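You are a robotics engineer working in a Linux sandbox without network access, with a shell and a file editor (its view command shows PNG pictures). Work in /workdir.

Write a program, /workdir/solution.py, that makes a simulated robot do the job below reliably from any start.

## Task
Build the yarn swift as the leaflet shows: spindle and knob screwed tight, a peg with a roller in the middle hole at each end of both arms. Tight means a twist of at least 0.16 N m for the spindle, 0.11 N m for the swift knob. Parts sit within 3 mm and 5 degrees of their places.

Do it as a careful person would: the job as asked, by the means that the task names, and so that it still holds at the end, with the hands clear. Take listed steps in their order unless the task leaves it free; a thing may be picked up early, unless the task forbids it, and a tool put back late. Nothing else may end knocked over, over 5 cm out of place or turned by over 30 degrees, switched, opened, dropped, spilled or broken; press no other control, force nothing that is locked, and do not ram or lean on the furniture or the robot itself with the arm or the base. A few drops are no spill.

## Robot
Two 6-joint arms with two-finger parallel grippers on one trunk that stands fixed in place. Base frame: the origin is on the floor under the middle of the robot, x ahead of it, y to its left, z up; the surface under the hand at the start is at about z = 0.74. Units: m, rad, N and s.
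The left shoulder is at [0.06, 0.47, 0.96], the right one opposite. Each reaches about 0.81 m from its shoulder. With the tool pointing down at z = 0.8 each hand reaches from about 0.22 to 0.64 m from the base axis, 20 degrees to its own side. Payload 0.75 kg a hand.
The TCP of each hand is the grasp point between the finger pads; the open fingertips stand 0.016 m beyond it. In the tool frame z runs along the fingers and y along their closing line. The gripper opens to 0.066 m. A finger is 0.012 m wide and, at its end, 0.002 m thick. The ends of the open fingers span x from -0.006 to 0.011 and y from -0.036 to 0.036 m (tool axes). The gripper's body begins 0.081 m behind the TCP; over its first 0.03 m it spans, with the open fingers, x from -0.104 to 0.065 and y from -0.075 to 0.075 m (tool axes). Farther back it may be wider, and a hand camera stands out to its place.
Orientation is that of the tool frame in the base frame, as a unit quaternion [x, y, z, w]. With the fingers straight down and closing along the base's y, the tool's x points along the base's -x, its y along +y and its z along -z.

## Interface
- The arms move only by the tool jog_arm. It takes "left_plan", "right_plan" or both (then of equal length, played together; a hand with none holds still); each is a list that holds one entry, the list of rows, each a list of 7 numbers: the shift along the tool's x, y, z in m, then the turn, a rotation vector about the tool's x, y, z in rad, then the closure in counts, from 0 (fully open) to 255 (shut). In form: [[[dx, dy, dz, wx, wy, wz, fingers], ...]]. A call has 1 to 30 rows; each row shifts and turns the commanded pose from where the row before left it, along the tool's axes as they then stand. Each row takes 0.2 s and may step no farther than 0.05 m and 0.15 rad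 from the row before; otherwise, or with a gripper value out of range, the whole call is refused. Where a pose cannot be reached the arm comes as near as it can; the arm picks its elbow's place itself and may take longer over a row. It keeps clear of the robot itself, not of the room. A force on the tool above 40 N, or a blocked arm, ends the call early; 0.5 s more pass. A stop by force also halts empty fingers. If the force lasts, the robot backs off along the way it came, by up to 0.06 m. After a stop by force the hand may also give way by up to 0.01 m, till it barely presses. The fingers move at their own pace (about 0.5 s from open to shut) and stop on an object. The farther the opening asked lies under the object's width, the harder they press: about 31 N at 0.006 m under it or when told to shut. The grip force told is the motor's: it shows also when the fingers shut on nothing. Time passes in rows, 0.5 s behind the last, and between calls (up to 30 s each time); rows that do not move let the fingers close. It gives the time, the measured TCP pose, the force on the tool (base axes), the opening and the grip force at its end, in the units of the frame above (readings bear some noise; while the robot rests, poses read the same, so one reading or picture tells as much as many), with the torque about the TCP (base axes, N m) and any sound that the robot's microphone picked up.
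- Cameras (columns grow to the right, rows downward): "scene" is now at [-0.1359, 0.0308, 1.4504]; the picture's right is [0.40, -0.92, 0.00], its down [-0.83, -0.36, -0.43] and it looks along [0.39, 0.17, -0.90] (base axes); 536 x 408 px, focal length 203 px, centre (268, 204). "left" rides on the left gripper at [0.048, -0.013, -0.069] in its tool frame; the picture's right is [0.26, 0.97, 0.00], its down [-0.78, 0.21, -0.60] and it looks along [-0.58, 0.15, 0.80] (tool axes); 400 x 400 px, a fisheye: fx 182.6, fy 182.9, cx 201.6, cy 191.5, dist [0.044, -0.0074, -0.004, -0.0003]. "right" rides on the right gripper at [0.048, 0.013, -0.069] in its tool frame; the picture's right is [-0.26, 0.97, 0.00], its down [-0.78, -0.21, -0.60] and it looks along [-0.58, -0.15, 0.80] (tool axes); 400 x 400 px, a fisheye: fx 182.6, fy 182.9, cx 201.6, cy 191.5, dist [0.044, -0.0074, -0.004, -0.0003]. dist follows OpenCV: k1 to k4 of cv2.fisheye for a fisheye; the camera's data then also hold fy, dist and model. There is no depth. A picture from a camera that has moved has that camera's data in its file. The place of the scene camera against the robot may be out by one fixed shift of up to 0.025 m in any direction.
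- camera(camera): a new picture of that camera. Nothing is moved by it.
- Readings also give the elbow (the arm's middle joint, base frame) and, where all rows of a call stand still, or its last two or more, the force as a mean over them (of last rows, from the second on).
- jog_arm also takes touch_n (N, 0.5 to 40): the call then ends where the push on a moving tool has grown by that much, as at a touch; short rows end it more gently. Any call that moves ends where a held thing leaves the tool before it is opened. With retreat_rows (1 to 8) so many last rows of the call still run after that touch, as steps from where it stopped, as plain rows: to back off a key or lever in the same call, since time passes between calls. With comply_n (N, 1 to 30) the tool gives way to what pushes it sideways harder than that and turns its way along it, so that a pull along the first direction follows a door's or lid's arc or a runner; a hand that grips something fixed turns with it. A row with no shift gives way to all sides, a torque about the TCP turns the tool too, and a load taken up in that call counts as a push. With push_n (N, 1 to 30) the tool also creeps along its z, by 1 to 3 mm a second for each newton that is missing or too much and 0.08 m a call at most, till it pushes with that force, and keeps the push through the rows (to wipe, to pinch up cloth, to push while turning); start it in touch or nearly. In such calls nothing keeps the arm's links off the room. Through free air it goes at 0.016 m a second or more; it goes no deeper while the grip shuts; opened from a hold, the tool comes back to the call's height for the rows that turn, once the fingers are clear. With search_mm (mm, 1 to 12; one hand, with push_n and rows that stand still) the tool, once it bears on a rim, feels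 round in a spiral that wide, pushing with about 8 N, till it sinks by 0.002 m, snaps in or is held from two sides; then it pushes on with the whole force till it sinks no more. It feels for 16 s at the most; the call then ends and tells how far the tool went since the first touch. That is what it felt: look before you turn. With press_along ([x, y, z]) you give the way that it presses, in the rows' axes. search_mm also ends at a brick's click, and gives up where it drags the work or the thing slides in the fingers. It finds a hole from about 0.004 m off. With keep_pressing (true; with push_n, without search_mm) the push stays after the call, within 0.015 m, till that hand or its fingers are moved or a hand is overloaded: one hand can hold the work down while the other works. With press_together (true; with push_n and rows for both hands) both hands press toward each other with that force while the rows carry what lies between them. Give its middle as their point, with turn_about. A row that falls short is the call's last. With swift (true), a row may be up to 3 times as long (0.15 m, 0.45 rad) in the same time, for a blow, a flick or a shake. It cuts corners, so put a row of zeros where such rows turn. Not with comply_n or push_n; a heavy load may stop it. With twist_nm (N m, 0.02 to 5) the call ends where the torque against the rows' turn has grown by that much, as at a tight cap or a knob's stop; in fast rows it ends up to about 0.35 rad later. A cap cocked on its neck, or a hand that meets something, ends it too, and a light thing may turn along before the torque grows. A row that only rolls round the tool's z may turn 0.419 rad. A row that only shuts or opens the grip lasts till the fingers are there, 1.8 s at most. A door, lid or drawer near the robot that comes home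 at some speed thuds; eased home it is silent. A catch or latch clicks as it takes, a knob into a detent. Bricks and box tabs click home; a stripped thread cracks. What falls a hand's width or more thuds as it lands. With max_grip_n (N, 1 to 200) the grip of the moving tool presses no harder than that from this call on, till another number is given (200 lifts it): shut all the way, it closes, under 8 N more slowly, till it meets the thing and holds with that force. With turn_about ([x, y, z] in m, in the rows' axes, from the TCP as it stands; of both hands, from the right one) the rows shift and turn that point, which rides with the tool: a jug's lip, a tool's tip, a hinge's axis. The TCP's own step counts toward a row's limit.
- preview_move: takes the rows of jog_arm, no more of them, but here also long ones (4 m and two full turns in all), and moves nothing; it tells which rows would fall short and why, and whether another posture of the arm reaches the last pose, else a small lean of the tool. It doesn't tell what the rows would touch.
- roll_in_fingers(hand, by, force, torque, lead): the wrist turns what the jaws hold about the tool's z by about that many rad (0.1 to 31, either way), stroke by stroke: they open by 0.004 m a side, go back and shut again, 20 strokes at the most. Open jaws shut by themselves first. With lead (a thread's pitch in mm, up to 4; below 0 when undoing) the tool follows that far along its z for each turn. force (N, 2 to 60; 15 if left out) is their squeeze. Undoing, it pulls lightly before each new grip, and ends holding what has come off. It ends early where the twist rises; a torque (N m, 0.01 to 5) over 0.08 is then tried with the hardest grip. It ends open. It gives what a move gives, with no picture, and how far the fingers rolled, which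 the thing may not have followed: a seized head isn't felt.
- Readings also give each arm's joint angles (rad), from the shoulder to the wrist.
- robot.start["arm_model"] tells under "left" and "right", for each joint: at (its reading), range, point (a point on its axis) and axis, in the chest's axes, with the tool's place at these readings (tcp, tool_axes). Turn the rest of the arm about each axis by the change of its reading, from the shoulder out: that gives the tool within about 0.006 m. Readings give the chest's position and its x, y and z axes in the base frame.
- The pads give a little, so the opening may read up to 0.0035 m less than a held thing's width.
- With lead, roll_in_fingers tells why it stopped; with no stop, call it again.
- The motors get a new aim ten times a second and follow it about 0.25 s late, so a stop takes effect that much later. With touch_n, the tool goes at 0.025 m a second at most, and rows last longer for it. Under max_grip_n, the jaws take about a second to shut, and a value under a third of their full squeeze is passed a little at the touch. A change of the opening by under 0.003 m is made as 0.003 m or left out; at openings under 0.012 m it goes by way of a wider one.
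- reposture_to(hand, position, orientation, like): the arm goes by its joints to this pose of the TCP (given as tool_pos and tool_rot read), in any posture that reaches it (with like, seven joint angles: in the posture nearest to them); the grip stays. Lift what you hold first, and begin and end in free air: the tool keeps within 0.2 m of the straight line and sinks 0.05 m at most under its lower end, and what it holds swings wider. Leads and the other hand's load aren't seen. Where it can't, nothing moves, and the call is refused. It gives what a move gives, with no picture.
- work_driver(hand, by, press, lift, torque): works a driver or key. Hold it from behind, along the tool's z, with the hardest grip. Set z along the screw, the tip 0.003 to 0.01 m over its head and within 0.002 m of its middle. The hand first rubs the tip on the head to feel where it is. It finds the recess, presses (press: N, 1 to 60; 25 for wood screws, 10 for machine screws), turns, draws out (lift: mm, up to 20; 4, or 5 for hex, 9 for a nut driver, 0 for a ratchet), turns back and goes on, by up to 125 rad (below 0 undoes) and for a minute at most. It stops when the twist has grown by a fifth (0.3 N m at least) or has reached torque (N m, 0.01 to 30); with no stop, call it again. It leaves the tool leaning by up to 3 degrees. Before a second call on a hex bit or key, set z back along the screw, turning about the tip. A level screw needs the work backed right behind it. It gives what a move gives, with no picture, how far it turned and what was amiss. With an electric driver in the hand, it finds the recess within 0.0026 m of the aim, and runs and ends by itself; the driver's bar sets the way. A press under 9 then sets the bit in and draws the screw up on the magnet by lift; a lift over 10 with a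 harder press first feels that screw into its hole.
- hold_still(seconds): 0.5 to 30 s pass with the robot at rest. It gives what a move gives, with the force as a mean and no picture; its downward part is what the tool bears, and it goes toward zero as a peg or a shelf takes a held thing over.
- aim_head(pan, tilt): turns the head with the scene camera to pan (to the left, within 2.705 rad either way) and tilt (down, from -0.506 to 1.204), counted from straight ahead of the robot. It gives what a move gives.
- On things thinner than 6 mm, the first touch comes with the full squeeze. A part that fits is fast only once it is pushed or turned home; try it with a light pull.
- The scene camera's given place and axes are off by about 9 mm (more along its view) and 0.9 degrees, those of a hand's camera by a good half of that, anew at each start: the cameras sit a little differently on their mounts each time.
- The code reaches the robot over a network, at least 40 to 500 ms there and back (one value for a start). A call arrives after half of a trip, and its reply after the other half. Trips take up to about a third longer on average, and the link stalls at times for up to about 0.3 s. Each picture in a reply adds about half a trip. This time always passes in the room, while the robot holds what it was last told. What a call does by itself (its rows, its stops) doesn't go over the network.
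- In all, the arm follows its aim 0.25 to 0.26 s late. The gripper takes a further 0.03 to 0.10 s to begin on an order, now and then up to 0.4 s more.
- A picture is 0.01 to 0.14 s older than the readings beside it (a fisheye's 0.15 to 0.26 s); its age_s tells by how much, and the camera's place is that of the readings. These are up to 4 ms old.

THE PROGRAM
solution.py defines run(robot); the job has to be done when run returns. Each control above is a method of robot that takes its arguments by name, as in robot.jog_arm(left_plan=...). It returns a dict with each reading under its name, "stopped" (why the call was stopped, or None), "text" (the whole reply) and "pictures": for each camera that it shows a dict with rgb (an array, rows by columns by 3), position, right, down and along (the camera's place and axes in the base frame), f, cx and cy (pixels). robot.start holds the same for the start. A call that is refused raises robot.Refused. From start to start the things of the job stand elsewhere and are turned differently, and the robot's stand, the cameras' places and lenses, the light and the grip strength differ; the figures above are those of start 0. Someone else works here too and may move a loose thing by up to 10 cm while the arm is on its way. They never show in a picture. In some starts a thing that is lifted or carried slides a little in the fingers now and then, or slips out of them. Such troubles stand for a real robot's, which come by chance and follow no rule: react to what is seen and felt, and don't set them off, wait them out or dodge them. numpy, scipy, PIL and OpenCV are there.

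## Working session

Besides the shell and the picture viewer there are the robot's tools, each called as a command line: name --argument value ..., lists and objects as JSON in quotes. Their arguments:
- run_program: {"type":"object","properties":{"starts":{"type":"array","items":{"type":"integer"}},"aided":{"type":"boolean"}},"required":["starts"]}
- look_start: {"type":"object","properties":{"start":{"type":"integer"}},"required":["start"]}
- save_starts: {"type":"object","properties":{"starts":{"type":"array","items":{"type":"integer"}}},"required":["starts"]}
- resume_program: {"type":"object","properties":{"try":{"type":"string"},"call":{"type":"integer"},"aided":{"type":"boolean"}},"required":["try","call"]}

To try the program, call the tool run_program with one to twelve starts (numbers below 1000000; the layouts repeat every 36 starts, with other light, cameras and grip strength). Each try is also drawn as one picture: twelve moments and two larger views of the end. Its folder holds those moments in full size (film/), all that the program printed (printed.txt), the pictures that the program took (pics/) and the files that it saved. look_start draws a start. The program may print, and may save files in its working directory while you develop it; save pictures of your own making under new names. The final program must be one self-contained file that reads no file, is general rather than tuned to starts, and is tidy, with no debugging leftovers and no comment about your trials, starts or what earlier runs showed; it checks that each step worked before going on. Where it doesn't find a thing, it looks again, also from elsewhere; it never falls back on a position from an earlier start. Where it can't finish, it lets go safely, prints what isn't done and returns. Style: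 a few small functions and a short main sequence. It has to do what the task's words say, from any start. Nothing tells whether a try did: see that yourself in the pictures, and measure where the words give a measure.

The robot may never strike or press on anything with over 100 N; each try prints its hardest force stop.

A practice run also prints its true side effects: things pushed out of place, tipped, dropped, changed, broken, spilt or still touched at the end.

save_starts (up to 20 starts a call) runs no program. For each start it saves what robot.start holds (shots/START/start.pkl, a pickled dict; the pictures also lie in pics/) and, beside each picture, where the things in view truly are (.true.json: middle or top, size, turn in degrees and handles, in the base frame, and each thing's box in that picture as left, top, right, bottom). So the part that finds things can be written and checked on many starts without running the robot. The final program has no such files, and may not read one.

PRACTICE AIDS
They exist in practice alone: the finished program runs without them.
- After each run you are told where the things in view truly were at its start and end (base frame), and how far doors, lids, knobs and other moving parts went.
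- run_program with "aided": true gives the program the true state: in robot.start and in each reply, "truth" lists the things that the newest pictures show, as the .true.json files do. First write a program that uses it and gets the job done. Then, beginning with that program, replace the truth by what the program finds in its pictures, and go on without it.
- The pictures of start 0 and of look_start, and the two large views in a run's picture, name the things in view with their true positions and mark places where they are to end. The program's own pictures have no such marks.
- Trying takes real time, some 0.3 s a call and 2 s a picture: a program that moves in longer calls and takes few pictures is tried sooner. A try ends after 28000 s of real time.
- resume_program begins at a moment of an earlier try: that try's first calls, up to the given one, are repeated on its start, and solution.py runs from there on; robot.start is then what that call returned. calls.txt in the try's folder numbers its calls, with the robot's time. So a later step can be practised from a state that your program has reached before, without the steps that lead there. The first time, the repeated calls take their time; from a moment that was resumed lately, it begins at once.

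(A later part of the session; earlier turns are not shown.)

run_program --starts '[132,133,134,135,136,137,138,139,140,141,142,143]' --aided true

```text
start 132: the program ran to its end; ended at 2422 s after 1460 calls; force stops 0; side effects: none; picture: runs/037_start132/film.png
truly, at the start (base frame, m): swift base middle [0.246, 0.205, 0.75], turned -90.0 degrees; cross foot middle [0.483, 0.25, 0.75], turned -53.0 degrees; riser sleeve middle [0.314, 0.082, 0.75], turned 45.0 degrees; thrust washer middle [0.514, 0.016, 0.744], turned -56.0 degrees; pale arm middle [0.401, 0.422, 0.75], turned 6.0 degrees; red arm middle [0.358, 0.594, 0.75], turned -26.0 degrees; top washer middle [0.232, -0.156, 0.744], turned -4.0 degrees; wooden peg middle [0.506, -0.173, 0.786], turned -66.0 degrees; yarn roller middle [0.406, -0.066, 0.765], turned -90.0 degrees; wooden peg middle [0.525, -0.214, 0.786], turned -66.0 degrees; yarn roller middle [0.341, -0.074, 0.765], turned -64.0 degrees; wooden peg middle [0.543, -0.255, 0.786], turned -66.0 degrees; yarn roller middle [0.376, -0.167, 0.765], turned -125.0 degrees; wooden peg middle [0.561, -0.296, 0.786], turned -66.0 degrees; yarn roller middle [0.256, -0.302, 0.765], turned -120.0 degrees; spindle middle [0.519, -0.104, 0.751], turned 166.0 degrees
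truly, at the end (base frame, m): swift base middle [0.39, 0.134, 0.75], turned -98.0 degrees; cross foot middle [0.39, 0.134, 0.75], turned -6.0 degrees; pale arm middle [0.39, 0.134, 0.814], turned -96.0 degrees; red arm middle [0.39, 0.134, 0.814], turned -7.0 degrees; wooden peg middle [0.373, -0.015, 0.851], turned -59.0 degrees; yarn roller middle [0.374, -0.015, 0.849], turned -157.0 degrees; wooden peg middle [0.24, 0.152, 0.851], turned -130.0 degrees; yarn roller middle [0.24, 0.152, 0.849], turned -115.0 degrees; yarn roller middle [0.539, 0.116, 0.849], turned -42.0 degrees; yarn roller middle [0.406, 0.283, 0.849], turned 174.0 degrees; swift knob middle [0.39, 0.134, 0.844], turned -137.0 degrees; peg block middle [0.52, -0.215, 0.751], turned -67.0 degrees; succulent middle [0.76, 0.656, 0.792], turned -78.0 degrees

start 133: the program ran to its end; ended at 2376 s after 1345 calls; force stops 0; side effects: none; picture: runs/037_start133/film.png
truly, at the start (base frame, m): swift base middle [0.361, 0.258, 0.75], turned 70.0 degrees; cross foot middle [0.481, 0.326, 0.75], turned 86.0 degrees; riser sleeve middle [0.359, -0.011, 0.75], turned 77.0 degrees; thrust washer middle [0.226, -0.065, 0.744], turned -77.0 degrees; pale arm middle [0.433, 0.575, 0.75], turned -1.0 degrees; red arm middle [0.408, 0.655, 0.75], turned -5.0 degrees; top washer middle [0.373, -0.286, 0.744], turned -120.0 degrees; wooden peg middle [0.487, -0.049, 0.786], turned -92.0 degrees; yarn roller middle [0.315, 0.071, 0.765], turned -126.0 degrees; wooden peg middle [0.485, -0.094, 0.786], turned -92.0 degrees; yarn roller middle [0.383, -0.064, 0.765], turned -93.0 degrees; wooden peg middle [0.483, -0.139, 0.786], turned -92.0 degrees; yarn roller middle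 [0.236, 0.019, 0.765], turned -82.0 degrees; wooden peg middle [0.481, -0.184, 0.786], turned -92.0 degrees; yarn roller middle [0.335, -0.144, 0.765], turned -132.0 degrees; spindle middle [0.504, 0.094, 0.751], turned -11.0 degrees
truly, at the end (base frame, m): swift base middle [0.4, 0.176, 0.75], turned 81.0 degrees; cross foot middle [0.4, 0.176, 0.75], turned 171.0 degrees; thrust washer middle [0.4, 0.176, 0.8], turned 94.0 degrees; pale arm middle [0.4, 0.176, 0.814], turned -97.0 degrees; red arm middle [0.4, 0.176, 0.814], turned -6.0 degrees; top washer middle [0.4, 0.176, 0.828], turned 126.0 degrees; wooden peg middle [0.38, 0.027, 0.851], turned -87.0 degrees; yarn roller middle [0.251, 0.192, 0.849], turned 131.0 degrees; yarn roller middle [0.419, 0.325, 0.849], turned 75.0 degrees; yarn roller middle [0.38, 0.028, 0.849], turned -10.0 degrees; wooden peg middle [0.548, 0.16, 0.851], turned 21.0 degrees; yarn roller middle [0.549, 0.16, 0.849], turned -1.0 degrees; spindle middle [0.4, 0.176, 0.794], turned -5.0 degrees; swift knob middle [0.4, 0.176, 0.844], turned -58.0 degrees; peg block middle [0.483, -0.098, 0.751], turned -92.0 degrees; succulent middle [0.764, 0.745, 0.792], turned -80.0 degrees

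start 134: the program ran to its end; ended at 2542 s after 1252 calls; force stops 0; side effects: none; picture: runs/037_start134/film.png
truly, at the start (base frame, m): swift base middle [0.444, 0.287, 0.75], turned -179.0 degrees; cross foot middle [0.455, 0.384, 0.75], turned 15.0 degrees; riser sleeve middle [0.34, 0.199, 0.75], turned 53.0 degrees; thrust washer middle [0.431, 0.164, 0.744], turned -127.0 degrees; pale arm middle [0.469, 0.487, 0.75], turned -4.0 degrees; red arm middle [0.426, 0.607, 0.75], turned -3.0 degrees; top washer middle [0.458, -0.147, 0.744], turned -138.0 degrees; wooden peg middle [0.531, -0.085, 0.786], turned -90.0 degrees; yarn roller middle [0.437, 0.029, 0.765], turned -119.0 degrees; wooden peg middle [0.532, -0.13, 0.786], turned -90.0 degrees; yarn roller middle [0.395, -0.054, 0.765], turned -83.0 degrees; wooden peg middle [0.532, -0.175, 0.786], turned -90.0 degrees; yarn roller middle [0.276, -0.16, 0.765], turned -119.0 degrees; wooden peg middle [0.532, -0.22, 0.786], turned -90.0 degrees; yarn roller middle [0.557, -0.295, 0.765], turned -94.0 degrees; spindle middle [0.531, -0.04, 0.796], turned -90.0 degrees
truly, at the end (base frame, m): swift base middle [0.404, 0.114, 0.75], turned 59.0 degrees; cross foot middle [0.404, 0.114, 0.75], turned -29.0 degrees; pale arm middle [0.404, 0.114, 0.814], turned -119.0 degrees; red arm middle [0.404, 0.114, 0.814], turned -29.0 degrees; top washer middle [0.404, 0.114, 0.828], turned -24.0 degrees; wooden peg middle [0.331, -0.016, 0.851], turned -43.0 degrees; yarn roller middle [0.272, 0.187, 0.849], turned 107.0 degrees; yarn roller middle [0.331, -0.016, 0.849], turned -112.0 degrees; wooden peg middle [0.478, 0.244, 0.851], turned 122.0 degrees; yarn roller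 middle [0.478, 0.245, 0.849], turned 61.0 degrees; wooden peg middle [0.535, 0.042, 0.851], turned 93.0 degrees; yarn roller middle [0.535, 0.042, 0.849], turned 42.0 degrees; swift knob middle [0.404, 0.114, 0.844], turned -179.0 degrees; peg block middle [0.526, -0.13, 0.751], turned -90.0 degrees

start 135: the program ran to its end; ended at 589 s after 243 calls; force stops 0; side effects: none; picture: runs/037_start135/film.png
truly, at the start (base frame, m): swift base middle [0.47, 0.175, 0.75], turned 81.0 degrees; cross foot middle [0.269, 0.114, 0.75], turned -82.0 degrees; riser sleeve middle [0.432, -0.232, 0.75], turned 150.0 degrees; thrust washer middle [0.251, -0.07, 0.744], turned -94.0 degrees; pale arm middle [0.402, 0.371, 0.75], turned -168.0 degrees; red arm middle [0.44, 0.526, 0.75], turned 22.0 degrees; top washer middle [0.405, -0.059, 0.744], turned -71.0 degrees; wooden peg middle [0.611, -0.112, 0.786], turned -73.0 degrees; yarn roller middle [0.524, -0.107, 0.765], turned -81.0 degrees; wooden peg middle [0.624, -0.155, 0.786], turned -73.0 degrees; yarn roller middle [0.393, -0.128, 0.765], turned -74.0 degrees; wooden peg middle [0.638, -0.198, 0.786], turned -73.0 degrees; yarn roller middle [0.337, -0.224, 0.765], turned -78.0 degrees; wooden peg middle [0.651, -0.241, 0.786], turned -73.0 degrees; yarn roller middle [0.441, -0.301, 0.765], turned -80.0 degrees; spindle middle [0.597, -0.069, 0.796], turned -73.0 degrees
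truly, at the end (base frame, m): swift base middle [0.422, 0.131, 0.75], turned 55.0 degrees; cross foot middle [0.425, 0.135, 0.756], turned -34.0 degrees; riser sleeve middle [0.432, -0.232, 0.75], turned 150.0 degrees; thrust washer middle [0.251, -0.07, 0.744], turned -94.0 degrees; pale arm middle [0.402, 0.371, 0.75], turned -168.0 degrees; red arm middle [0.44, 0.526, 0.75], turned 22.0 degrees; top washer middle [0.405, -0.059, 0.744], turned -71.0 degrees; wooden peg middle [0.61, -0.113, 0.786], turned -72.0 degrees; yarn roller middle [0.524, -0.107, 0.765], turned -81.0 degrees; wooden peg middle [0.624, -0.156, 0.786], turned -72.0 degrees; yarn roller middle [0.393, -0.128, 0.765], turned -74.0 degrees; yarn roller middle [0.337, -0.224, 0.765], turned -78.0 degrees; wooden peg middle [0.651, -0.241, 0.786], turned -72.0 degrees; yarn roller middle [0.441, -0.301, 0.765], turned -80.0 degrees; spindle middle [0.398, 0.069, 0.765], turned 20.0 degrees; swift knob middle [0.285, -0.34, 0.75], turned 179.0 degrees
FAILED no hand can get the spindle to its place

start 136: the simulator could not run this start; take another

start 137: the program ran to its end; ended at 1859 s after 1174 calls; force stops 0; side effects: swift peg2 is still touched; picture: runs/037_start137/film.png
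truly, at the start (base frame, m): swift base middle [0.474, 0.329, 0.75], turned 140.0 degrees; cross foot middle [0.482, 0.511, 0.75], turned 170.0 degrees; riser sleeve middle [0.236, 0.179, 0.75], turned -173.0 degrees; thrust washer middle [0.278, 0.327, 0.744], turned -80.0 degrees; pale arm middle [0.464, 0.624, 0.75], turned -1.0 degrees; red arm middle [0.469, 0.75, 0.75], turned -15.0 degrees; top washer middle [0.436, -0.028, 0.744], turned -158.0 degrees; wooden peg middle [0.6, 0.083, 0.786], turned -83.0 degrees; yarn roller middle [0.35, 0.142, 0.765], turned -66.0 degrees; wooden peg middle [0.606, 0.039, 0.786], turned -83.0 degrees; yarn roller middle [0.242, 0.073, 0.765], turned -127.0 degrees; wooden peg middle [0.611, -0.006, 0.786], turned -83.0 degrees; yarn roller middle [0.431, 0.078, 0.765], turned -120.0 degrees; wooden peg middle [0.616, -0.051, 0.786], turned -83.0 degrees; yarn roller middle [0.349, -0.051, 0.765], turned -72.0 degrees; spindle middle [0.51, 0.086, 0.751], turned 130.0 degrees
truly, at the end (base frame, m): swift base middle [0.376, 0.201, 0.75], turned 62.0 degrees; cross foot middle [0.376, 0.201, 0.75], turned 154.0 degrees; pale arm middle [0.377, 0.201, 0.814], turned 61.0 degrees; red arm middle [0.377, 0.201, 0.814], turned -28.0 degrees; wooden peg middle [0.451, 0.332, 0.851], turned 75.0 degrees; yarn roller middle [0.396, 0.461, 0.765], turned -23.0 degrees; wooden peg middle [0.509, 0.129, 0.851], turned -33.0 degrees; yarn roller middle [0.242, 0.073, 0.765], turned -127.0 degrees; wooden peg middle [0.614, -0.009, 0.948], turned -84.0 degrees; yarn roller middle [0.431, 0.078, 0.765], turned -120.0 degrees; wooden peg middle [0.617, -0.051, 0.786], turned -82.0 degrees; yarn roller middle [0.349, -0.051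, 0.765], turned -72.0 degrees; swift knob middle [0.376, 0.201, 0.844], turned -30.0 degrees; peg block middle [0.604, 0.039, 0.751], turned -82.0 degrees; yarn swift leaflet middle [0.77, 0.287, 0.873], turned -91.0 degrees
FAILED too much trouble

start 138: the simulator could not run this start; take another

start 139: the program ran to its end; ended at 2087 s after 1194 calls; force stops 0; side effects: none; picture: runs/037_start139/film.png
truly, at the start (base frame, m): swift base middle [0.44, 0.347, 0.75], turned 58.0 degrees; cross foot middle [0.512, 0.558, 0.75], turned -170.0 degrees; riser sleeve middle [0.267, 0.417, 0.75], turned -105.0 degrees; thrust washer middle [0.238, 0.011, 0.744], turned 41.0 degrees; pale arm middle [0.361, 0.653, 0.75], turned 4.0 degrees; red arm middle [0.4, 0.835, 0.75], turned 144.0 degrees; top washer middle [0.356, 0.164, 0.744], turned -118.0 degrees; wooden peg middle [0.482, 0.104, 0.786], turned -86.0 degrees; yarn roller middle [0.253, 0.185, 0.765], turned -83.0 degrees; wooden peg middle [0.485, 0.059, 0.786], turned -86.0 degrees; yarn roller middle [0.416, 0.047, 0.765], turned -86.0 degrees; wooden peg middle [0.488, 0.014, 0.786], turned -86.0 degrees; yarn roller middle [0.329, -0.052, 0.765], turned -98.0 degrees; wooden peg middle [0.492, -0.031, 0.786], turned -86.0 degrees; yarn roller middle [0.423, -0.127, 0.765], turned -61.0 degrees; spindle middle [0.585, 0.149, 0.751], turned -31.0 degrees
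truly, at the end (base frame, m): swift base middle [0.406, 0.328, 0.75], turned -91.0 degrees; cross foot middle [0.406, 0.328, 0.75], turned -180.0 degrees; thrust washer middle [0.405, 0.329, 0.8], turned 179.0 degrees; pale arm middle [0.405, 0.329, 0.814], turned -89.0 degrees; red arm middle [0.405, 0.329, 0.814], turned -178.0 degrees; top washer middle [0.406, 0.329, 0.828], turned -111.0 degrees; wooden peg middle [0.407, 0.178, 0.851], turned -80.0 degrees; yarn roller middle [0.255, 0.323, 0.849], turned -157.0 degrees; yarn roller middle [0.407, 0.178, 0.849], turned -68.0 degrees; yarn roller middle [0.556, 0.333, 0.849], turned 8.0 degrees; wooden peg middle [0.556, 0.333, 0.851], turned 14.0 degrees; yarn roller middle [0.405, 0.479, 0.849], turned 115.0 degrees; spindle middle [0.406, 0.328, 0.794], turned -57.0 degrees; swift knob middle [0.406, 0.328, 0.844], turned 169.0 degrees

start 140: the program ran to its end; ended at 1980 s after 1178 calls; force stops 0; side effects: none; picture: runs/037_start140/film.png
truly, at the start (base frame, m): swift base middle [0.427, 0.269, 0.75], turned 77.0 degrees; cross foot middle [0.564, 0.447, 0.75], turned -122.0 degrees; riser sleeve middle [0.394, -0.139, 0.75], turned -90.0 degrees; thrust washer middle [0.375, 0.038, 0.744], turned -84.0 degrees; pale arm middle [0.486, 0.626, 0.75], turned -5.0 degrees; red arm middle [0.477, 0.729, 0.75], turned -3.0 degrees; top washer middle [0.344, 0.184, 0.744], turned 26.0 degrees; wooden peg middle [0.544, -0.001, 0.786], turned -95.0 degrees; yarn roller middle [0.297, 0.107, 0.765], turned -59.0 degrees; wooden peg middle [0.54, -0.046, 0.786], turned -95.0 degrees; yarn roller middle [0.471, -0.02, 0.765], turned -99.0 degrees; wooden peg middle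 [0.536, -0.091, 0.786], turned -95.0 degrees; yarn roller middle [0.449, 0.037, 0.765], turned -116.0 degrees; wooden peg middle [0.532, -0.135, 0.786], turned -95.0 degrees; yarn roller middle [0.379, -0.082, 0.765], turned 72.0 degrees; spindle middle [0.555, 0.142, 0.751], turned 5.0 degrees
truly, at the end (base frame, m): swift base middle [0.413, 0.236, 0.75], turned 76.0 degrees; cross foot middle [0.413, 0.236, 0.75], turned -13.0 degrees; pale arm middle [0.413, 0.236, 0.814], turned -103.0 degrees; red arm middle [0.413, 0.236, 0.814], turned -13.0 degrees; wooden peg middle [0.379, 0.09, 0.851], turned -103.0 degrees; yarn roller middle [0.266, 0.269, 0.849], turned -175.0 degrees; yarn roller middle [0.448, 0.382, 0.849], turned 84.0 degrees; yarn roller middle [0.378, 0.089, 0.849], turned -129.0 degrees; wooden peg middle [0.559, 0.203, 0.851], turned 26.0 degrees; yarn roller middle [0.559, 0.204, 0.849], turned -165.0 degrees; swift knob middle [0.413, 0.236, 0.844], turned -130.0 degrees; peg block middle [0.538, -0.044, 0.751], turned -94.0 degrees

start 141: the program ran to its end; ended at 2097 s after 988 calls; force stops 0; side effects: none; picture: runs/037_start141/film.png
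truly, at the start (base frame, m): swift base middle [0.585, 0.337, 0.75], turned -37.0 degrees; cross foot middle [0.406, 0.474, 0.75], turned 81.0 degrees; riser sleeve middle [0.483, -0.009, 0.75], turned -67.0 degrees; thrust washer middle [0.341, 0.242, 0.744], turned -84.0 degrees; pale arm middle [0.599, 0.647, 0.75], turned -2.0 degrees; red arm middle [0.574, 0.808, 0.75], turned 176.0 degrees; top washer middle [0.317, -0.124, 0.744], turned 151.0 degrees; wooden peg middle [0.574, 0.018, 0.786], turned -91.0 degrees; yarn roller middle [0.392, 0.162, 0.765], turned -24.0 degrees; wooden peg middle [0.573, -0.027, 0.786], turned -91.0 degrees; yarn roller middle [0.551, 0.131, 0.765], turned -77.0 degrees; wooden peg middle [0.571, -0.072, 0.786], turned -91.0 degrees; yarn roller middle [0.39, -0.092, 0.765], turned -87.0 degrees; wooden peg middle [0.57, -0.117, 0.786], turned -91.0 degrees; yarn roller middle [0.353, 0.014, 0.765], turned -133.0 degrees; spindle middle [0.642, 0.174, 0.751], turned 108.0 degrees
truly, at the end (base frame, m): swift base middle [0.406, 0.158, 0.75], turned -136.0 degrees; cross foot middle [0.406, 0.158, 0.75], turned -46.0 degrees; pale arm middle [0.406, 0.159, 0.814], turned -47.0 degrees; red arm middle [0.406, 0.158, 0.814], turned 43.0 degrees; wooden peg middle [0.508, 0.048, 0.851], turned -23.0 degrees; yarn roller middle [0.492, 0.484, 0.765], turned 34.0 degrees; wooden peg middle [0.278, 0.029, 0.829], turned -45.0 degrees; yarn roller middle [0.551, 0.131, 0.765], turned -77.0 degrees; wooden peg middle [0.571, -0.074, 0.786], turned -91.0 degrees; yarn roller middle [0.39, -0.092, 0.765], turned -87.0 degrees; wooden peg middle [0.57, -0.119, 0.786], turned -91.0 degrees; yarn roller middle [0.353, 0.014,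 0.765], turned -133.0 degrees; swift knob middle [0.406, 0.158, 0.844], turned 33.0 degrees; peg block middle [0.572, -0.029, 0.751], turned -91.0 degrees; yarn swift leaflet middle [0.851, 0.324, 0.873], turned -92.0 degrees
FAILED too much trouble

start 142: the program ran to its end; ended at 334 s after 133 calls; force stops 0; side effects: none; picture: runs/037_start142/film.png
truly, at the start (base frame, m): swift base middle [0.498, 0.135, 0.75], turned -55.0 degrees; cross foot middle [0.593, 0.346, 0.75], turned -4.0 degrees; riser sleeve middle [0.319, 0.006, 0.75], turned -78.0 degrees; thrust washer middle [0.43, -0.086, 0.744], turned -33.0 degrees; pale arm middle [0.519, 0.407, 0.75], turned -2.0 degrees; red arm middle [0.504, 0.477, 0.75], turned -1.0 degrees; top washer middle [0.289, -0.092, 0.744], turned 101.0 degrees; wooden peg middle [0.621, -0.156, 0.786], turned -119.0 degrees; yarn roller middle [0.357, -0.122, 0.765], turned -75.0 degrees; wooden peg middle [0.599, -0.195, 0.786], turned -119.0 degrees; yarn roller middle [0.431, -0.226, 0.765], turned -68.0 degrees; wooden peg middle [0.577, -0.235, 0.786], turned -119.0 degrees; yarn roller middle [0.477, -0.327, 0.765], turned -107.0 degrees; wooden peg middle [0.556, -0.274, 0.786], turned -119.0 degrees; yarn roller middle [0.359, -0.323, 0.765], turned -102.0 degrees; spindle middle [0.731, -0.181, 0.751], turned -123.0 degrees
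truly, at the end (base frame, m): swift base middle [0.498, 0.135, 0.75], turned -55.0 degrees; cross foot middle [0.593, 0.346, 0.75], turned -4.0 degrees; riser sleeve middle [0.319, 0.006, 0.75], turned -78.0 degrees; thrust washer middle [0.43, -0.086, 0.744], turned -33.0 degrees; pale arm middle [0.519, 0.407, 0.75], turned -2.0 degrees; red arm middle [0.504, 0.477, 0.75], turned -1.0 degrees; top washer middle [0.289, -0.092, 0.744], turned 101.0 degrees; wooden peg middle [0.621, -0.156, 0.786], turned -119.0 degrees; yarn roller middle [0.357, -0.122, 0.765], turned -75.0 degrees; wooden peg middle [0.599, -0.195, 0.786], turned -119.0 degrees; yarn roller middle [0.431, -0.226, 0.765], turned -68.0 degrees; wooden peg middle [0.577, -0.235, 0.786], turned -119.0 degrees; yarn roller middle [0.477, -0.327, 0.765], turned -107.0 degrees; wooden peg middle [0.556, -0.274, 0.786], turned -119.0 degrees; yarn roller middle [0.359, -0.323, 0.765], turned -102.0 degrees; spindle middle [0.731, -0.181, 0.751], turned -123.0 degrees
FAILED the spindle is not to be found

start 143: the program ran to its end; ended at 2028 s after 948 calls; force stops 0; side effects: none; picture: runs/037_start143/film.png
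truly, at the start (base frame, m): swift base middle [0.456, 0.244, 0.75], turned 162.0 degrees; cross foot middle [0.557, 0.437, 0.75], turned -46.0 degrees; riser sleeve middle [0.447, 0.157, 0.75], turned -67.0 degrees; thrust washer middle [0.458, -0.11, 0.744], turned 41.0 degrees; pale arm middle [0.533, 0.583, 0.75], turned -4.0 degrees; red arm middle [0.557, 0.701, 0.75], turned 16.0 degrees; top washer middle [0.332, 0.164, 0.744], turned 105.0 degrees; yarn roller middle [0.431, 0.083, 0.765], turned -94.0 degrees; wooden peg middle [0.601, 0.056, 0.786], turned -118.0 degrees; yarn roller middle [0.36, 0.005, 0.765], turned -128.0 degrees; wooden peg middle [0.579, 0.017, 0.786], turned -118.0 degrees; yarn roller middle [0.346, -0.066, 0.765], turned -106.0 degrees; wooden peg middle [0.558, -0.023, 0.786], turned -118.0 degrees; yarn roller middle [0.397, -0.192, 0.765], turned -75.0 degrees; spindle middle [0.643, 0.135, 0.796], turned -118.0 degrees; swift knob middle [0.374, -0.309, 0.75], turned 163.0 degrees
truly, at the end (base frame, m): swift base middle [0.413, 0.211, 0.75], turned 58.0 degrees; cross foot middle [0.413, 0.211, 0.75], turned -31.0 degrees; thrust washer middle [0.414, 0.211, 0.8], turned 82.0 degrees; pale arm middle [0.413, 0.211, 0.814], turned -35.0 degrees; red arm middle [0.413, 0.211, 0.814], turned 54.0 degrees; top washer middle [0.413, 0.211, 0.828], turned 62.0 degrees; wooden peg middle [0.537, 0.125, 0.851], turned -40.0 degrees; yarn roller middle [0.431, 0.083, 0.765], turned -94.0 degrees; wooden peg middle [0.599, 0.056, 0.786], turned -117.0 degrees; yarn roller middle [0.36, 0.005, 0.765], turned -128.0 degrees; wooden peg middle [0.578, 0.016, 0.786], turned -118.0 degrees; yarn roller middle [0.346, -0.066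, 0.765], turned -106.0 degrees; wooden peg middle [0.558, -0.024, 0.786], turned -118.0 degrees; yarn roller middle [0.397, -0.192, 0.765], turned -75.0 degrees; spindle middle [0.413, 0.211, 0.794], turned 27.0 degrees; swift knob middle [0.413, 0.211, 0.844], turned 81.0 degrees
FAILED too much trouble
```

```bash
cd /workdir && W=1300 python3 dev/sm.py 37
```

```text
== 132 0:|SURVEY 44:miss [peg, peg]*2 48:miss [peg] 51:|CROSS 102:shift foot 112:!foot lost 114:miss [foot] 131:shift foot*4 176:|SPINDLE 221:shift spindle*2 245:miss [pale arm]*2 s*4 T0.23 T0.24 509:|ARMS 678:|KNOB s*7 T0.21 T0.34 974:|PEGS 1014:P0.5 1071:P0.3 1130:ns peg 1130:!peg lost 1131:miss [peg block, peg, peg] 1134:miss [peg] 1139:ns peg 1139:!peg lost 1140:miss [peg block, peg, peg] 1143:miss [peg]*2 1150:ns peg 1150:!peg lost 1151:miss [peg block, peg, peg] 1154:miss [peg]*2 1164:ns peg 1164:!peg lost 1165:miss [peg block, peg, peg] 1205:P0.3 1219:ns peg 1219:!peg lost 1220:miss [peg block, peg] 1226:ns peg 1226:!peg lost 1227:miss [peg block, peg] 1267:P0.7 1268:|ROLLERS 1460:FINISHED real 4504 t=2421
== 133 0:|SURVEY 45:|CROSS 123:|SPINDLE 142:ns spindle 142:!spindle lost 152:ns spindle 152:!spindle lost s*5 T0.29 T0.24 481:|ARMS 686:|KNOB s*7 T0.32 T0.29 907:|PEGS 946:P0.2 1004:P0.9 1077:P0.6 1136:P0.7 1137:|ROLLERS 1345:FINISHED real 4416 t=2376
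== 134 0:|SURVEY 45:|CROSS 108:ns base 142:|SPINDLE 142:miss [red arm] 153:!fingers have met something beside spindl 165:shift spindle s*4 T0.26 T0.27 325:|ARMS 556:|KNOB s*7 T0.25 T0.31 770:|PEGS 809:P0.7 847:retry peg 875:P1. 907:ns peg 907:!peg lost 908:miss [peg, peg block, peg] 914:ns peg 914:!peg lost 915:miss [peg, peg block, peg] 921:ns peg 921:!peg lost 922:miss [peg, peg block, peg] 969:P0.9 983:ns peg 983:!peg lost 984:miss [peg block, peg] 990:ns peg 990:!peg lost 991:miss [peg block, peg] 997:ns peg 997:!peg lost 998:miss [peg block, peg] 1004:ns peg 1004:!peg lost 1005:miss [peg block, peg] 1051:P0.7 1052:|ROLLERS 1252:FINISHED real 4595 t=2541
== 135 0:|SURVEY 44:miss [knob, peg]*2 48:miss [knob] 51:|CROSS 68:ns base 107:|SPINDLE 132:stir2 136:ns spindle 136:!spindle lost 137:miss [spindle]*26 196:miss [base, spindle] 198:miss [spindle]*9 223:ns spindle 223:!spindle lost 224:miss [spindle]*3 239:shift spindle 242:!fingers have met something beside spindl 243:FAILED NOROUTE spindle t=588
== 136 0:|SURVEY 45:|CROSS 84:!stopped in row 6 (left hand): held thing 88:miss [roller] 190:|SPINDLE 193:shift spindle*2 214:miss [base] 231:shift spindle s*4 T0.24*2 485:|ARMS 710:|KNOB s*3
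== 137 0:|SURVEY 45:|CROSS 74:shift spindle 169:stir2 323:ns foot*2 327:!foot lost 331:ns foot 331:!foot lost 335:ns foot 335:!foot lost 383:|SPINDLE s*4 T0.23 T0.27 608:|ARMS 800:|KNOB s*7 T0.33 T0.19 1028:|PEGS 1073:P0.5 1090:ns peg 1090:!peg lost 1091:miss [peg, peg block, peg, peg] 1095:miss [peg] 1140:P0.5 1144:shift pale 1164:!peg badhold*8 1174:FAILED too much trouble t=1859
== 138 0:|SURVEY 44:miss [spindle]*8 61:miss [spindle, peg block] 63:miss [spindle]*6 77:|CROSS 157:|SPINDLE
== 139 0:|SURVEY 44:miss [spindle]*7 60:|CROSS 76:ns base 116:|SPINDLE s*4 T0.26 T0.33 T0.23 318:|ARMS 525:|KNOB s*7 T0.19 T0.34 752:|PEGS 764:ns peg 792:P1.7 845:P0.5 848:shift pale 876:shift peg*2 903:P3.5 934:P0.4 992:P0.5 993:|ROLLERS 1194:FINISHED real 4268 t=2086
== 140 0:|SURVEY 45:|CROSS 120:|SPINDLE 135:shift spindle s*4 T0.24 T0.27 331:|ARMS 483:!stopped in row 4 (left hand): held thing 487:miss [red arm] 546:|KNOB s*7 T0.17 T0.19 781:|PEGS 817:P0.7 875:P0.9 936:P0.6 986:P0.7 987:|ROLLERS 1178:FINISHED real 3886 t=1980
== 141 0:|SURVEY 44:miss [spindle]*8 62:|CROSS 124:ns base 143:shift foot 162:|SPINDLE 165:ns spindle 165:!spindle lost 166:miss [spindle] 206:shift spindle s*4 T0.26 T0.23 367:|ARMS 373:ns sleeve 373:!sleeve lost 374:miss [sleeve] 580:|KNOB s*7 T0.25 T0.34 806:|PEGS 827:!no free way for hand 856:P0.5 898:ns peg 898:!peg lost 899:miss [peg]*17 944:ns peg 944:!peg lost 945:miss [peg block, peg, peg, peg] 948:miss [peg]*19 988:FAILED too much trouble t=2096
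== 142 0:|SURVEY 44:miss [spindle]*42 133:FAILED spindle is not to be found t=334
== 143 0:|SURVEY 44:miss [red arm, knob]*11 67:miss [knob]*6 81:|CROSS 121:ns base 183:|SPINDLE s*4 T0.24 T0.25 352:|ARMS 447:ns washer 447:!washer lost 448:miss [washer] 588:|KNOB s*7 T0.39 T0.36 812:|PEGS 828:!fingers have met something beside peg 842:shift peg 869:P0.7 887:ns peg 887:!peg lost 888:miss [peg, peg block, peg, peg] 898:ns peg 898:!peg lost 899:miss [peg, peg block, peg, peg] 908:ns peg 908:!peg lost 909:miss [peg, peg block, peg, peg] 918:ns peg 918:!peg lost 919:miss [peg, peg block, peg, peg] 928:ns peg 928:!peg lost 929:miss [peg, peg block, peg, peg] 938:ns peg 938:!peg lost 939:miss [peg, peg block, peg, peg] 948:ns peg 948:!peg lost 948:FAILED too much trouble t=2026
```

```bash
cd /workdir && dmesg 2>/dev/null | tail -3; dev/l 37 143 869 900 XXX | cut -c1-170; python3 dev/ov.py 037_start143 3 560 887 890 898; cat dev/ov.py | head -30
```

```text
[869 1776] PRESSED [0. -0. 0.7 0.1 0.1 -0. ] [0, 0, ('woo', [0.311, 0.102, 0.85], 1)]
[872 1783] SEEN base:60/0.97 foot:131/0.88 pale:310/0.97 red:114/0.99 knob:94/0.84 roller:44/0.91 block:156/0.66 peg:9/1.00 roller:45/0.94 peg:45/0.96 roller:72/0.91
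[873 1786] approach [-0.2 -2.8 0.2 0. -0.3 -0.1]
[880 1803] SEEN base:126/0.92 pale:305/0.98 red:129/0.94 knob:87/0.85 peg:25/1.00 block:109/0.92 peg:26/0.86 peg:46/0.97 peg:14/1.00
[880 1803] TURNED 87.408
[880 1803] route wooden peg 18.202 stop 0 right pitch -65.0
[884 1817] SEEN pale:61/0.92 peg:19/0.94 block:75/0.92 peg:53/0.57 peg:17/0.12
[885 1821] approach [0.9 -0.2 -0.9 -0.2 -0. -0.3]
[886 1824] approach [-0.2 0.3 0.5 0.1 -0.3 0.3]
[887 1824] SEEN pale:131/0.43 peg:63/0.60 block:149/0.66 peg:68/0.18 peg:14/0.04
[887 1824] SEEN pale:133/0.43 peg:59/0.63 block:150/0.66 peg:71/0.18 peg:14/0.04
[887 1824] SEEN pale:133/0.43 peg:59/0.64 block:150/0.66 peg:71/0.18 peg:14/0.04
[887 1824] NOT SEEN wooden peg 70.518 [0.0, 0.0, 0.0]
[887 1824] TROUBLE the wooden peg is not where it was thought to be
[888 1827] MISSING ['wooden peg', 'peg block', 'wooden peg', 'wooden peg']
[892 1839] SEEN base:131/0.64 foot:83/0.92 pale:240/0.86 red:176/0.59 knob:65/0.89 peg:23/1.00 block:183/0.98 peg:19/1.00 roller:80/0.93 peg:40/0.86 peg:22/1.00
[892 1839] VOTES [198, 180]
[892 1839] route wooden peg 17.899 stop 0 right pitch -65.0
[895 1852] SEEN pale:56/0.95 block:64/1.00 peg:55/0.57 peg:21/0.14
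[896 1856] approach [0.3 -0.3 0.3 0.3 -0.2 -0. ]
[897 1859] approach [0.2 0.1 0.2 -0.2 -0.1 -0. ]
[898 1859] SEEN pale:132/0.43 peg:62/0.62 block:149/0.69 peg:68/0.20 peg:10/0.00
[898 1859] SEEN pale:129/0.45 peg:62/0.63 block:148/0.68 peg:69/0.20 peg:10/0.00
[898 1859] SEEN pale:128/0.45 peg:62/0.63 block:148/0.68 peg:71/0.20 peg:10/0.00
[898 1859] NOT SEEN wooden peg 70.521 [0.0, 0.0, 0.0]
[898 1859] TROUBLE the wooden peg is not where it was thought to be
[899 1863] MISSING ['wooden peg', 'peg block', 'wooden peg', 'wooden peg']
import sys,glob,cv2,numpy as np
# ov.py run cols width n n n ... [crop x0,y0,x1,y1 in source px]
d,cols,w=sys.argv[1],int(sys.argv[2]),int(sys.argv[3]); ims=[]; crop=None
import os; os.path.exists('view/a.png') and os.remove('view/a.png')
d=(glob.glob('runs/'+d) or [d])[0]
for n in sys.argv[4:]:
    if ',' in n: crop=[3*int(x) for x in n.split(',')]; continue
    im=cv2.imread('%s/o/%04d.jpg'%(d,int(n)))
    if crop: im=im[crop[1]:crop[3],crop[0]:crop[2]]
    im=cv2.resize(im,(w,w*im.shape[0]//im.shape[1]),interpolation=cv2.INTER_AREA); cv2.putText(im,n,(4,22),0,.8,(0,255,255),2); ims.append(im)
while len(ims)%cols: ims.append(ims[0]*0)
cv2.imwrite('view/a.png',np.vstack([np.hstack(ims[i:i+cols]) for i in range(0,len(ims),cols)]))[ WARN:0@0.023] global loadsave.cpp:275 findDecoder imread_('runs/037_start143/o/0890.jpg'): can't open/read file: check file path/integrity
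Traceback (most recent call last):
  File "/workdir/dev/ov.py", line 10, in <module>
    im=cv2.resize(im,(w,w*im.shape[0]//im.shape[1]),interpolation=cv2.INTER_AREA); cv2.putText(im,n,(4,22),0,.8,(0,255,255),2); ims.append(im)
                          ^^^^^^^^
AttributeError: 'NoneType' object has no attribute 'shape'
```

View /workdir/view/a.png

```text
The path /workdir/view/a.png does not exist. Please provide a valid path.
```

```bash
cd /workdir && cat dev/m.py | head -30; python3 dev/m.py 3 560 37_143:884:200:160:150 37_143:887:200:160:150 37_143:892:200:160:150 37_132:1130:200:160:150 37_134:907:200:160:150 37_134:983:200:160:150
```

```text
import cv2,numpy as np,sys
ims=[]
w=int(sys.argv[2])
for a in sys.argv[3:]:
    s,n,x,y,h=a.split(':'); x,y,h=int(x),int(y),int(h)
    d='/tmp/re' if s=='re' else 'runs/%03d_start%s'%(int(s.split('_')[0]),s.split('_')[1])
    im=cv2.imread('%s/o/%04d.jpg'%(d,int(n)))[3*(y-h):3*(y+h),3*(x-h):3*(x+h)]
    im=cv2.resize(im,(w,w),interpolation=cv2.INTER_CUBIC); cv2.putText(im,s+' '+n,(4,18),0,.6,(0,255,255),2); ims.append(im)
c=int(sys.argv[1])
while len(ims)%c: ims.append(ims[0]*0)
cv2.imwrite('view/a.png',np.vstack([np.hstack(ims[i:i+c]) for i in range(0,len(ims),c)]))
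```

View /workdir/view/a.png

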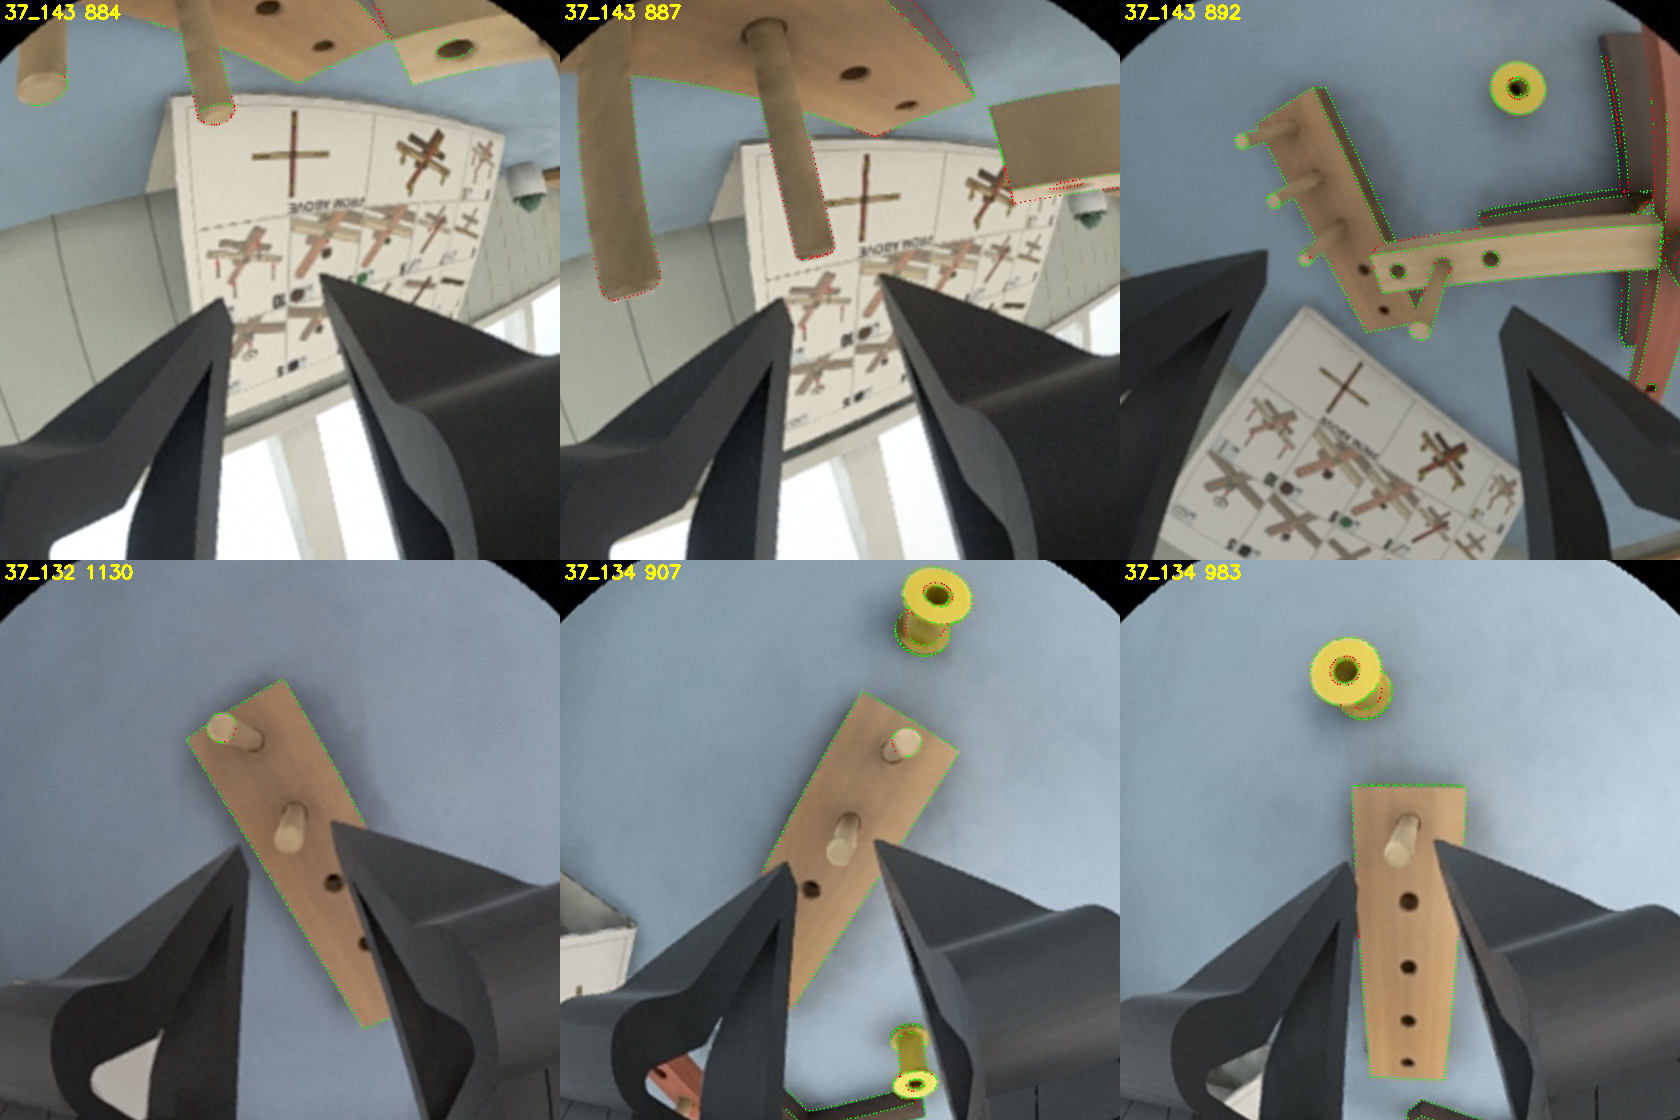

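```bash
cd /workdir && dev/l 37 135 85 140 | cut -c1-150; echo; dev/l 37 137 1140 1168 | cut -c1-150; python3 dev/m.py 3 560 37_135:106:200:160:130 37_135:123:200:160:130 37_135:136:200:160:130 37_137:1144:200:160:150 37_137:1158:200:160:150 37_137:1164:200:160:150 2>&1 | tail -3; ls runs/037_start135/o | sed -n '30,52p' | tr '\n' ' '; ls runs/037_start137/o | tail -8 | tr '\n' ' '
```

```text
[85 188] GRIP cross foot 27.2
[89 194] LINE UP [-2.2 2.8 51.9] [0.5 -0.3 0.1]
[91 197] LINE UP [-1.5 -0.6 29. ] [0.6 0.2 0.1]
[93 200] LINE UP [2. 0.3 25.7] [-0.5 -0.3 -0.1]
[95 204] LINE UP [1.5 -0.7 24.3] [-0.4 -0.2 -0. ]
[97 207] LINE UP [0.2 -1.5 24.4] [-0.1 -0.1 0. ]
[99 211] LINE UP [0.8 0.6 24.4] [-0.2 -0.2 0. ]
[100 213] sink 0 16.206 [0.6 0.3 0. -0.2 -0.2 0.1] [-0.3 0.3 0.6]
[101 215] sink 0 8.771 [-0.8 1.6 -0. 0.3 0.3 0.1] [-4.7 5.1 3.4]
[102 216] sink 0 6.71 [1. 0.3 0. -0.1 -0. 0.1] [-6.1 5.4 8.5]
[106 220] PLACED cross foot [0.4 -0.3 1.2 -0. -0.2 -0.1]
[106 220] CHECKPOINT done cross foot
[107 220] CHECKPOINT after lay_cross
[107 220] STEP fit_spindle real 349
[107 220] route spindle 3.573 stop 0 right pitch 35.0
[116 249] at grasp [1.1 -1.1 9.9]
[117 250] at grasp [-0.6 -1.2 0.2]
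[118 251] at grasp [-0.1 -1.6 0.7]
[119 252] GRIP spindle 27.0
[124 266] LINE UP [1.1 0.7 44.7] [-0.3 0.4 0.1]
[126 268] LINE UP [0.1 -0.1 18.7] [-0.2 0.2 0.2]
[128 271] LINE UP [-0.2 0.4 16.4] [-0.2 0.3 0.1]
[129 274] sink 0 8.788 [0.3 -0.7 0. -0. 0.1 0. ] [1.2 1. 0.7]
[130 275] sink 0 5.351 [1.2 0.6 -0. 0.2 0.1 -0. ] [-5. -10.5 3.5]
[131 281] sink 1 3.853 [-0.4 -2. 0.1 -0.5 0. -0.1] [-2.4 -4.8 4.2]
[132 286] sink 2 1.527 [-0.3 -3. 0.1 -0.4 0.2 -0.1] [-0.3 -0.3 2.9]
[136 290] TROUBLE the spindle is not where it was thought to be
[137 293] MISSING ['spindle']

[1140 1784] PRESSED [0. 0.1 0.5 -0.6 -1. -0. ] [0, 0, ('woo', [0.305, 0.069, 0.851], 1)]
[1144 1795] SHIFTED pale arm 458.4 [0.0, 0.7]
[1151 1811] TURNED 177.195
[1151 1811] route wooden peg 15.052 stop 15 right pitch -55.0
[1159 1832] at grasp [-0.5 -0.9 7.7]
[1160 1833] at grasp [0.5 -0.7 2.4]
[1161 1834] at grasp [2.1 -0. 2.6]
[1162 1835] GRIP wooden peg 8.6
[1164 1838] TROUBLE the wooden peg cannot be put in place as it is held
[1166 1842] TROUBLE the wooden peg cannot be put in place as it is held
[1168 1845] TROUBLE the wooden peg cannot be put in place as it is held
    im=cv2.imread('%s/o/%04d.jpg'%(d,int(n)))[3*(y-h):3*(y+h),3*(x-h):3*(x+h)]
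       ~~~~~~~~~~~~~~~~~~~~~~~~~~~~~~~~~~~~~~^^^^^^^^^^^^^^^^^^^^^^^^^^^^^^^^^
TypeError: 'NoneType' object is not subscriptable
0081.jpg 0087.jpg 0089.jpg 0091.jpg 0093.jpg 0095.jpg 0097.jpg 0099.jpg 0106.jpg 0112.jpg 0115.jpg 0121.jpg 0124.jpg 0126.jpg 0128.jpg 0136.jpg 0141.jpg 0143.jpg 0147.jpg 0149.jpg 0151.jpg 0153.jpg 0155.jpg 1134.jpg 1137.jpg 1139.jpg 1144.jpg 1151.jpg 1155.jpg 1158.jpg 1164.jpg 
```

```bash
cd /workdir && python3 dev/m.py 3 560 37_135:106:200:160:100 37_135:128:200:160:100 37_135:136:200:160:130 37_135:141:200:160:130 37_135:143:200:160:130 37_135:239:200:160:130; cat dev/tr.py | head; python3 dev/tr.py 037_start135 0 'cross foot' spindle 'swift base' | head -30
```

```text
import sys,glob
sys.path.insert(0,'/workdir/dev')
from cam import readlog
# tr.py run first_call names...
d=glob.glob('/workdir/runs/'+sys.argv[1])[0]; n0=int(sys.argv[2]); last={}
for i,(name,kw,r) in enumerate(readlog(d)):
    for t in r.get('truth') or []:
        if any(k in t['name'] for k in sys.argv[3:]):
            v=(t['centre'],t['yaw'],t['tilt'])
            if v not in last.setdefault(t['name'],[])[-(8 if t['name'] in('wooden peg','yarn roller') else 1):]: last[t['name']].append(v); print(n0+i,round(r.get('t',0)),t['name'],*v)
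0 0 swift base [0.47, 0.175, 0.75] 81.0 0
0 0 cross foot [0.269, 0.114, 0.75] -82.0 0
0 0 spindle [0.597, -0.069, 0.796] -73.0 0
62 155 swift base [0.471, 0.175, 0.75] 82.0 0
63 157 swift base [0.47, 0.176, 0.784] 82.0 0
65 160 swift base [0.422, 0.124, 0.785] 55.0 0
67 164 swift base [0.422, 0.124, 0.765] 55.0 1
68 0 swift base [0.422, 0.124, 0.764] 55.0 1
69 166 swift base [0.421, 0.128, 0.756] 55.0 0
70 167 swift base [0.422, 0.129, 0.75] 55.0 0
71 169 swift base [0.422, 0.129, 0.75] 56.0 0
85 188 cross foot [0.27, 0.114, 0.75] -81.0 0
86 191 cross foot [0.27, 0.116, 0.783] -81.0 0
88 194 cross foot [0.422, 0.132, 0.803] -34.0 1
90 197 cross foot [0.421, 0.129, 0.78] -34.0 1
91 0 cross foot [0.42, 0.129, 0.78] -34.0 1
92 200 cross foot [0.424, 0.128, 0.777] -34.0 0
93 0 cross foot [0.424, 0.128, 0.777] -35.0 0
94 204 cross foot [0.423, 0.128, 0.775] -34.0 0
95 0 cross foot [0.423, 0.127, 0.775] -34.0 0
96 207 cross foot [0.422, 0.128, 0.775] -34.0 0
98 211 cross foot [0.424, 0.13, 0.775] -34.0 0
100 213 swift base [0.422, 0.129, 0.75] 55.0 0
100 213 cross foot [0.423, 0.13, 0.767] -34.0 0
101 215 swift base [0.421, 0.129, 0.75] 56.0 1
101 215 cross foot [0.422, 0.131, 0.76] -34.0 1
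102 216 swift base [0.422, 0.129, 0.751] 56.0 5
102 216 cross foot [0.424, 0.13, 0.761] -34.0 5
103 217 swift base [0.422, 0.128, 0.751] 56.0 2
104 218 swift base [0.422, 0.128, 0.75] 55.0 0
```

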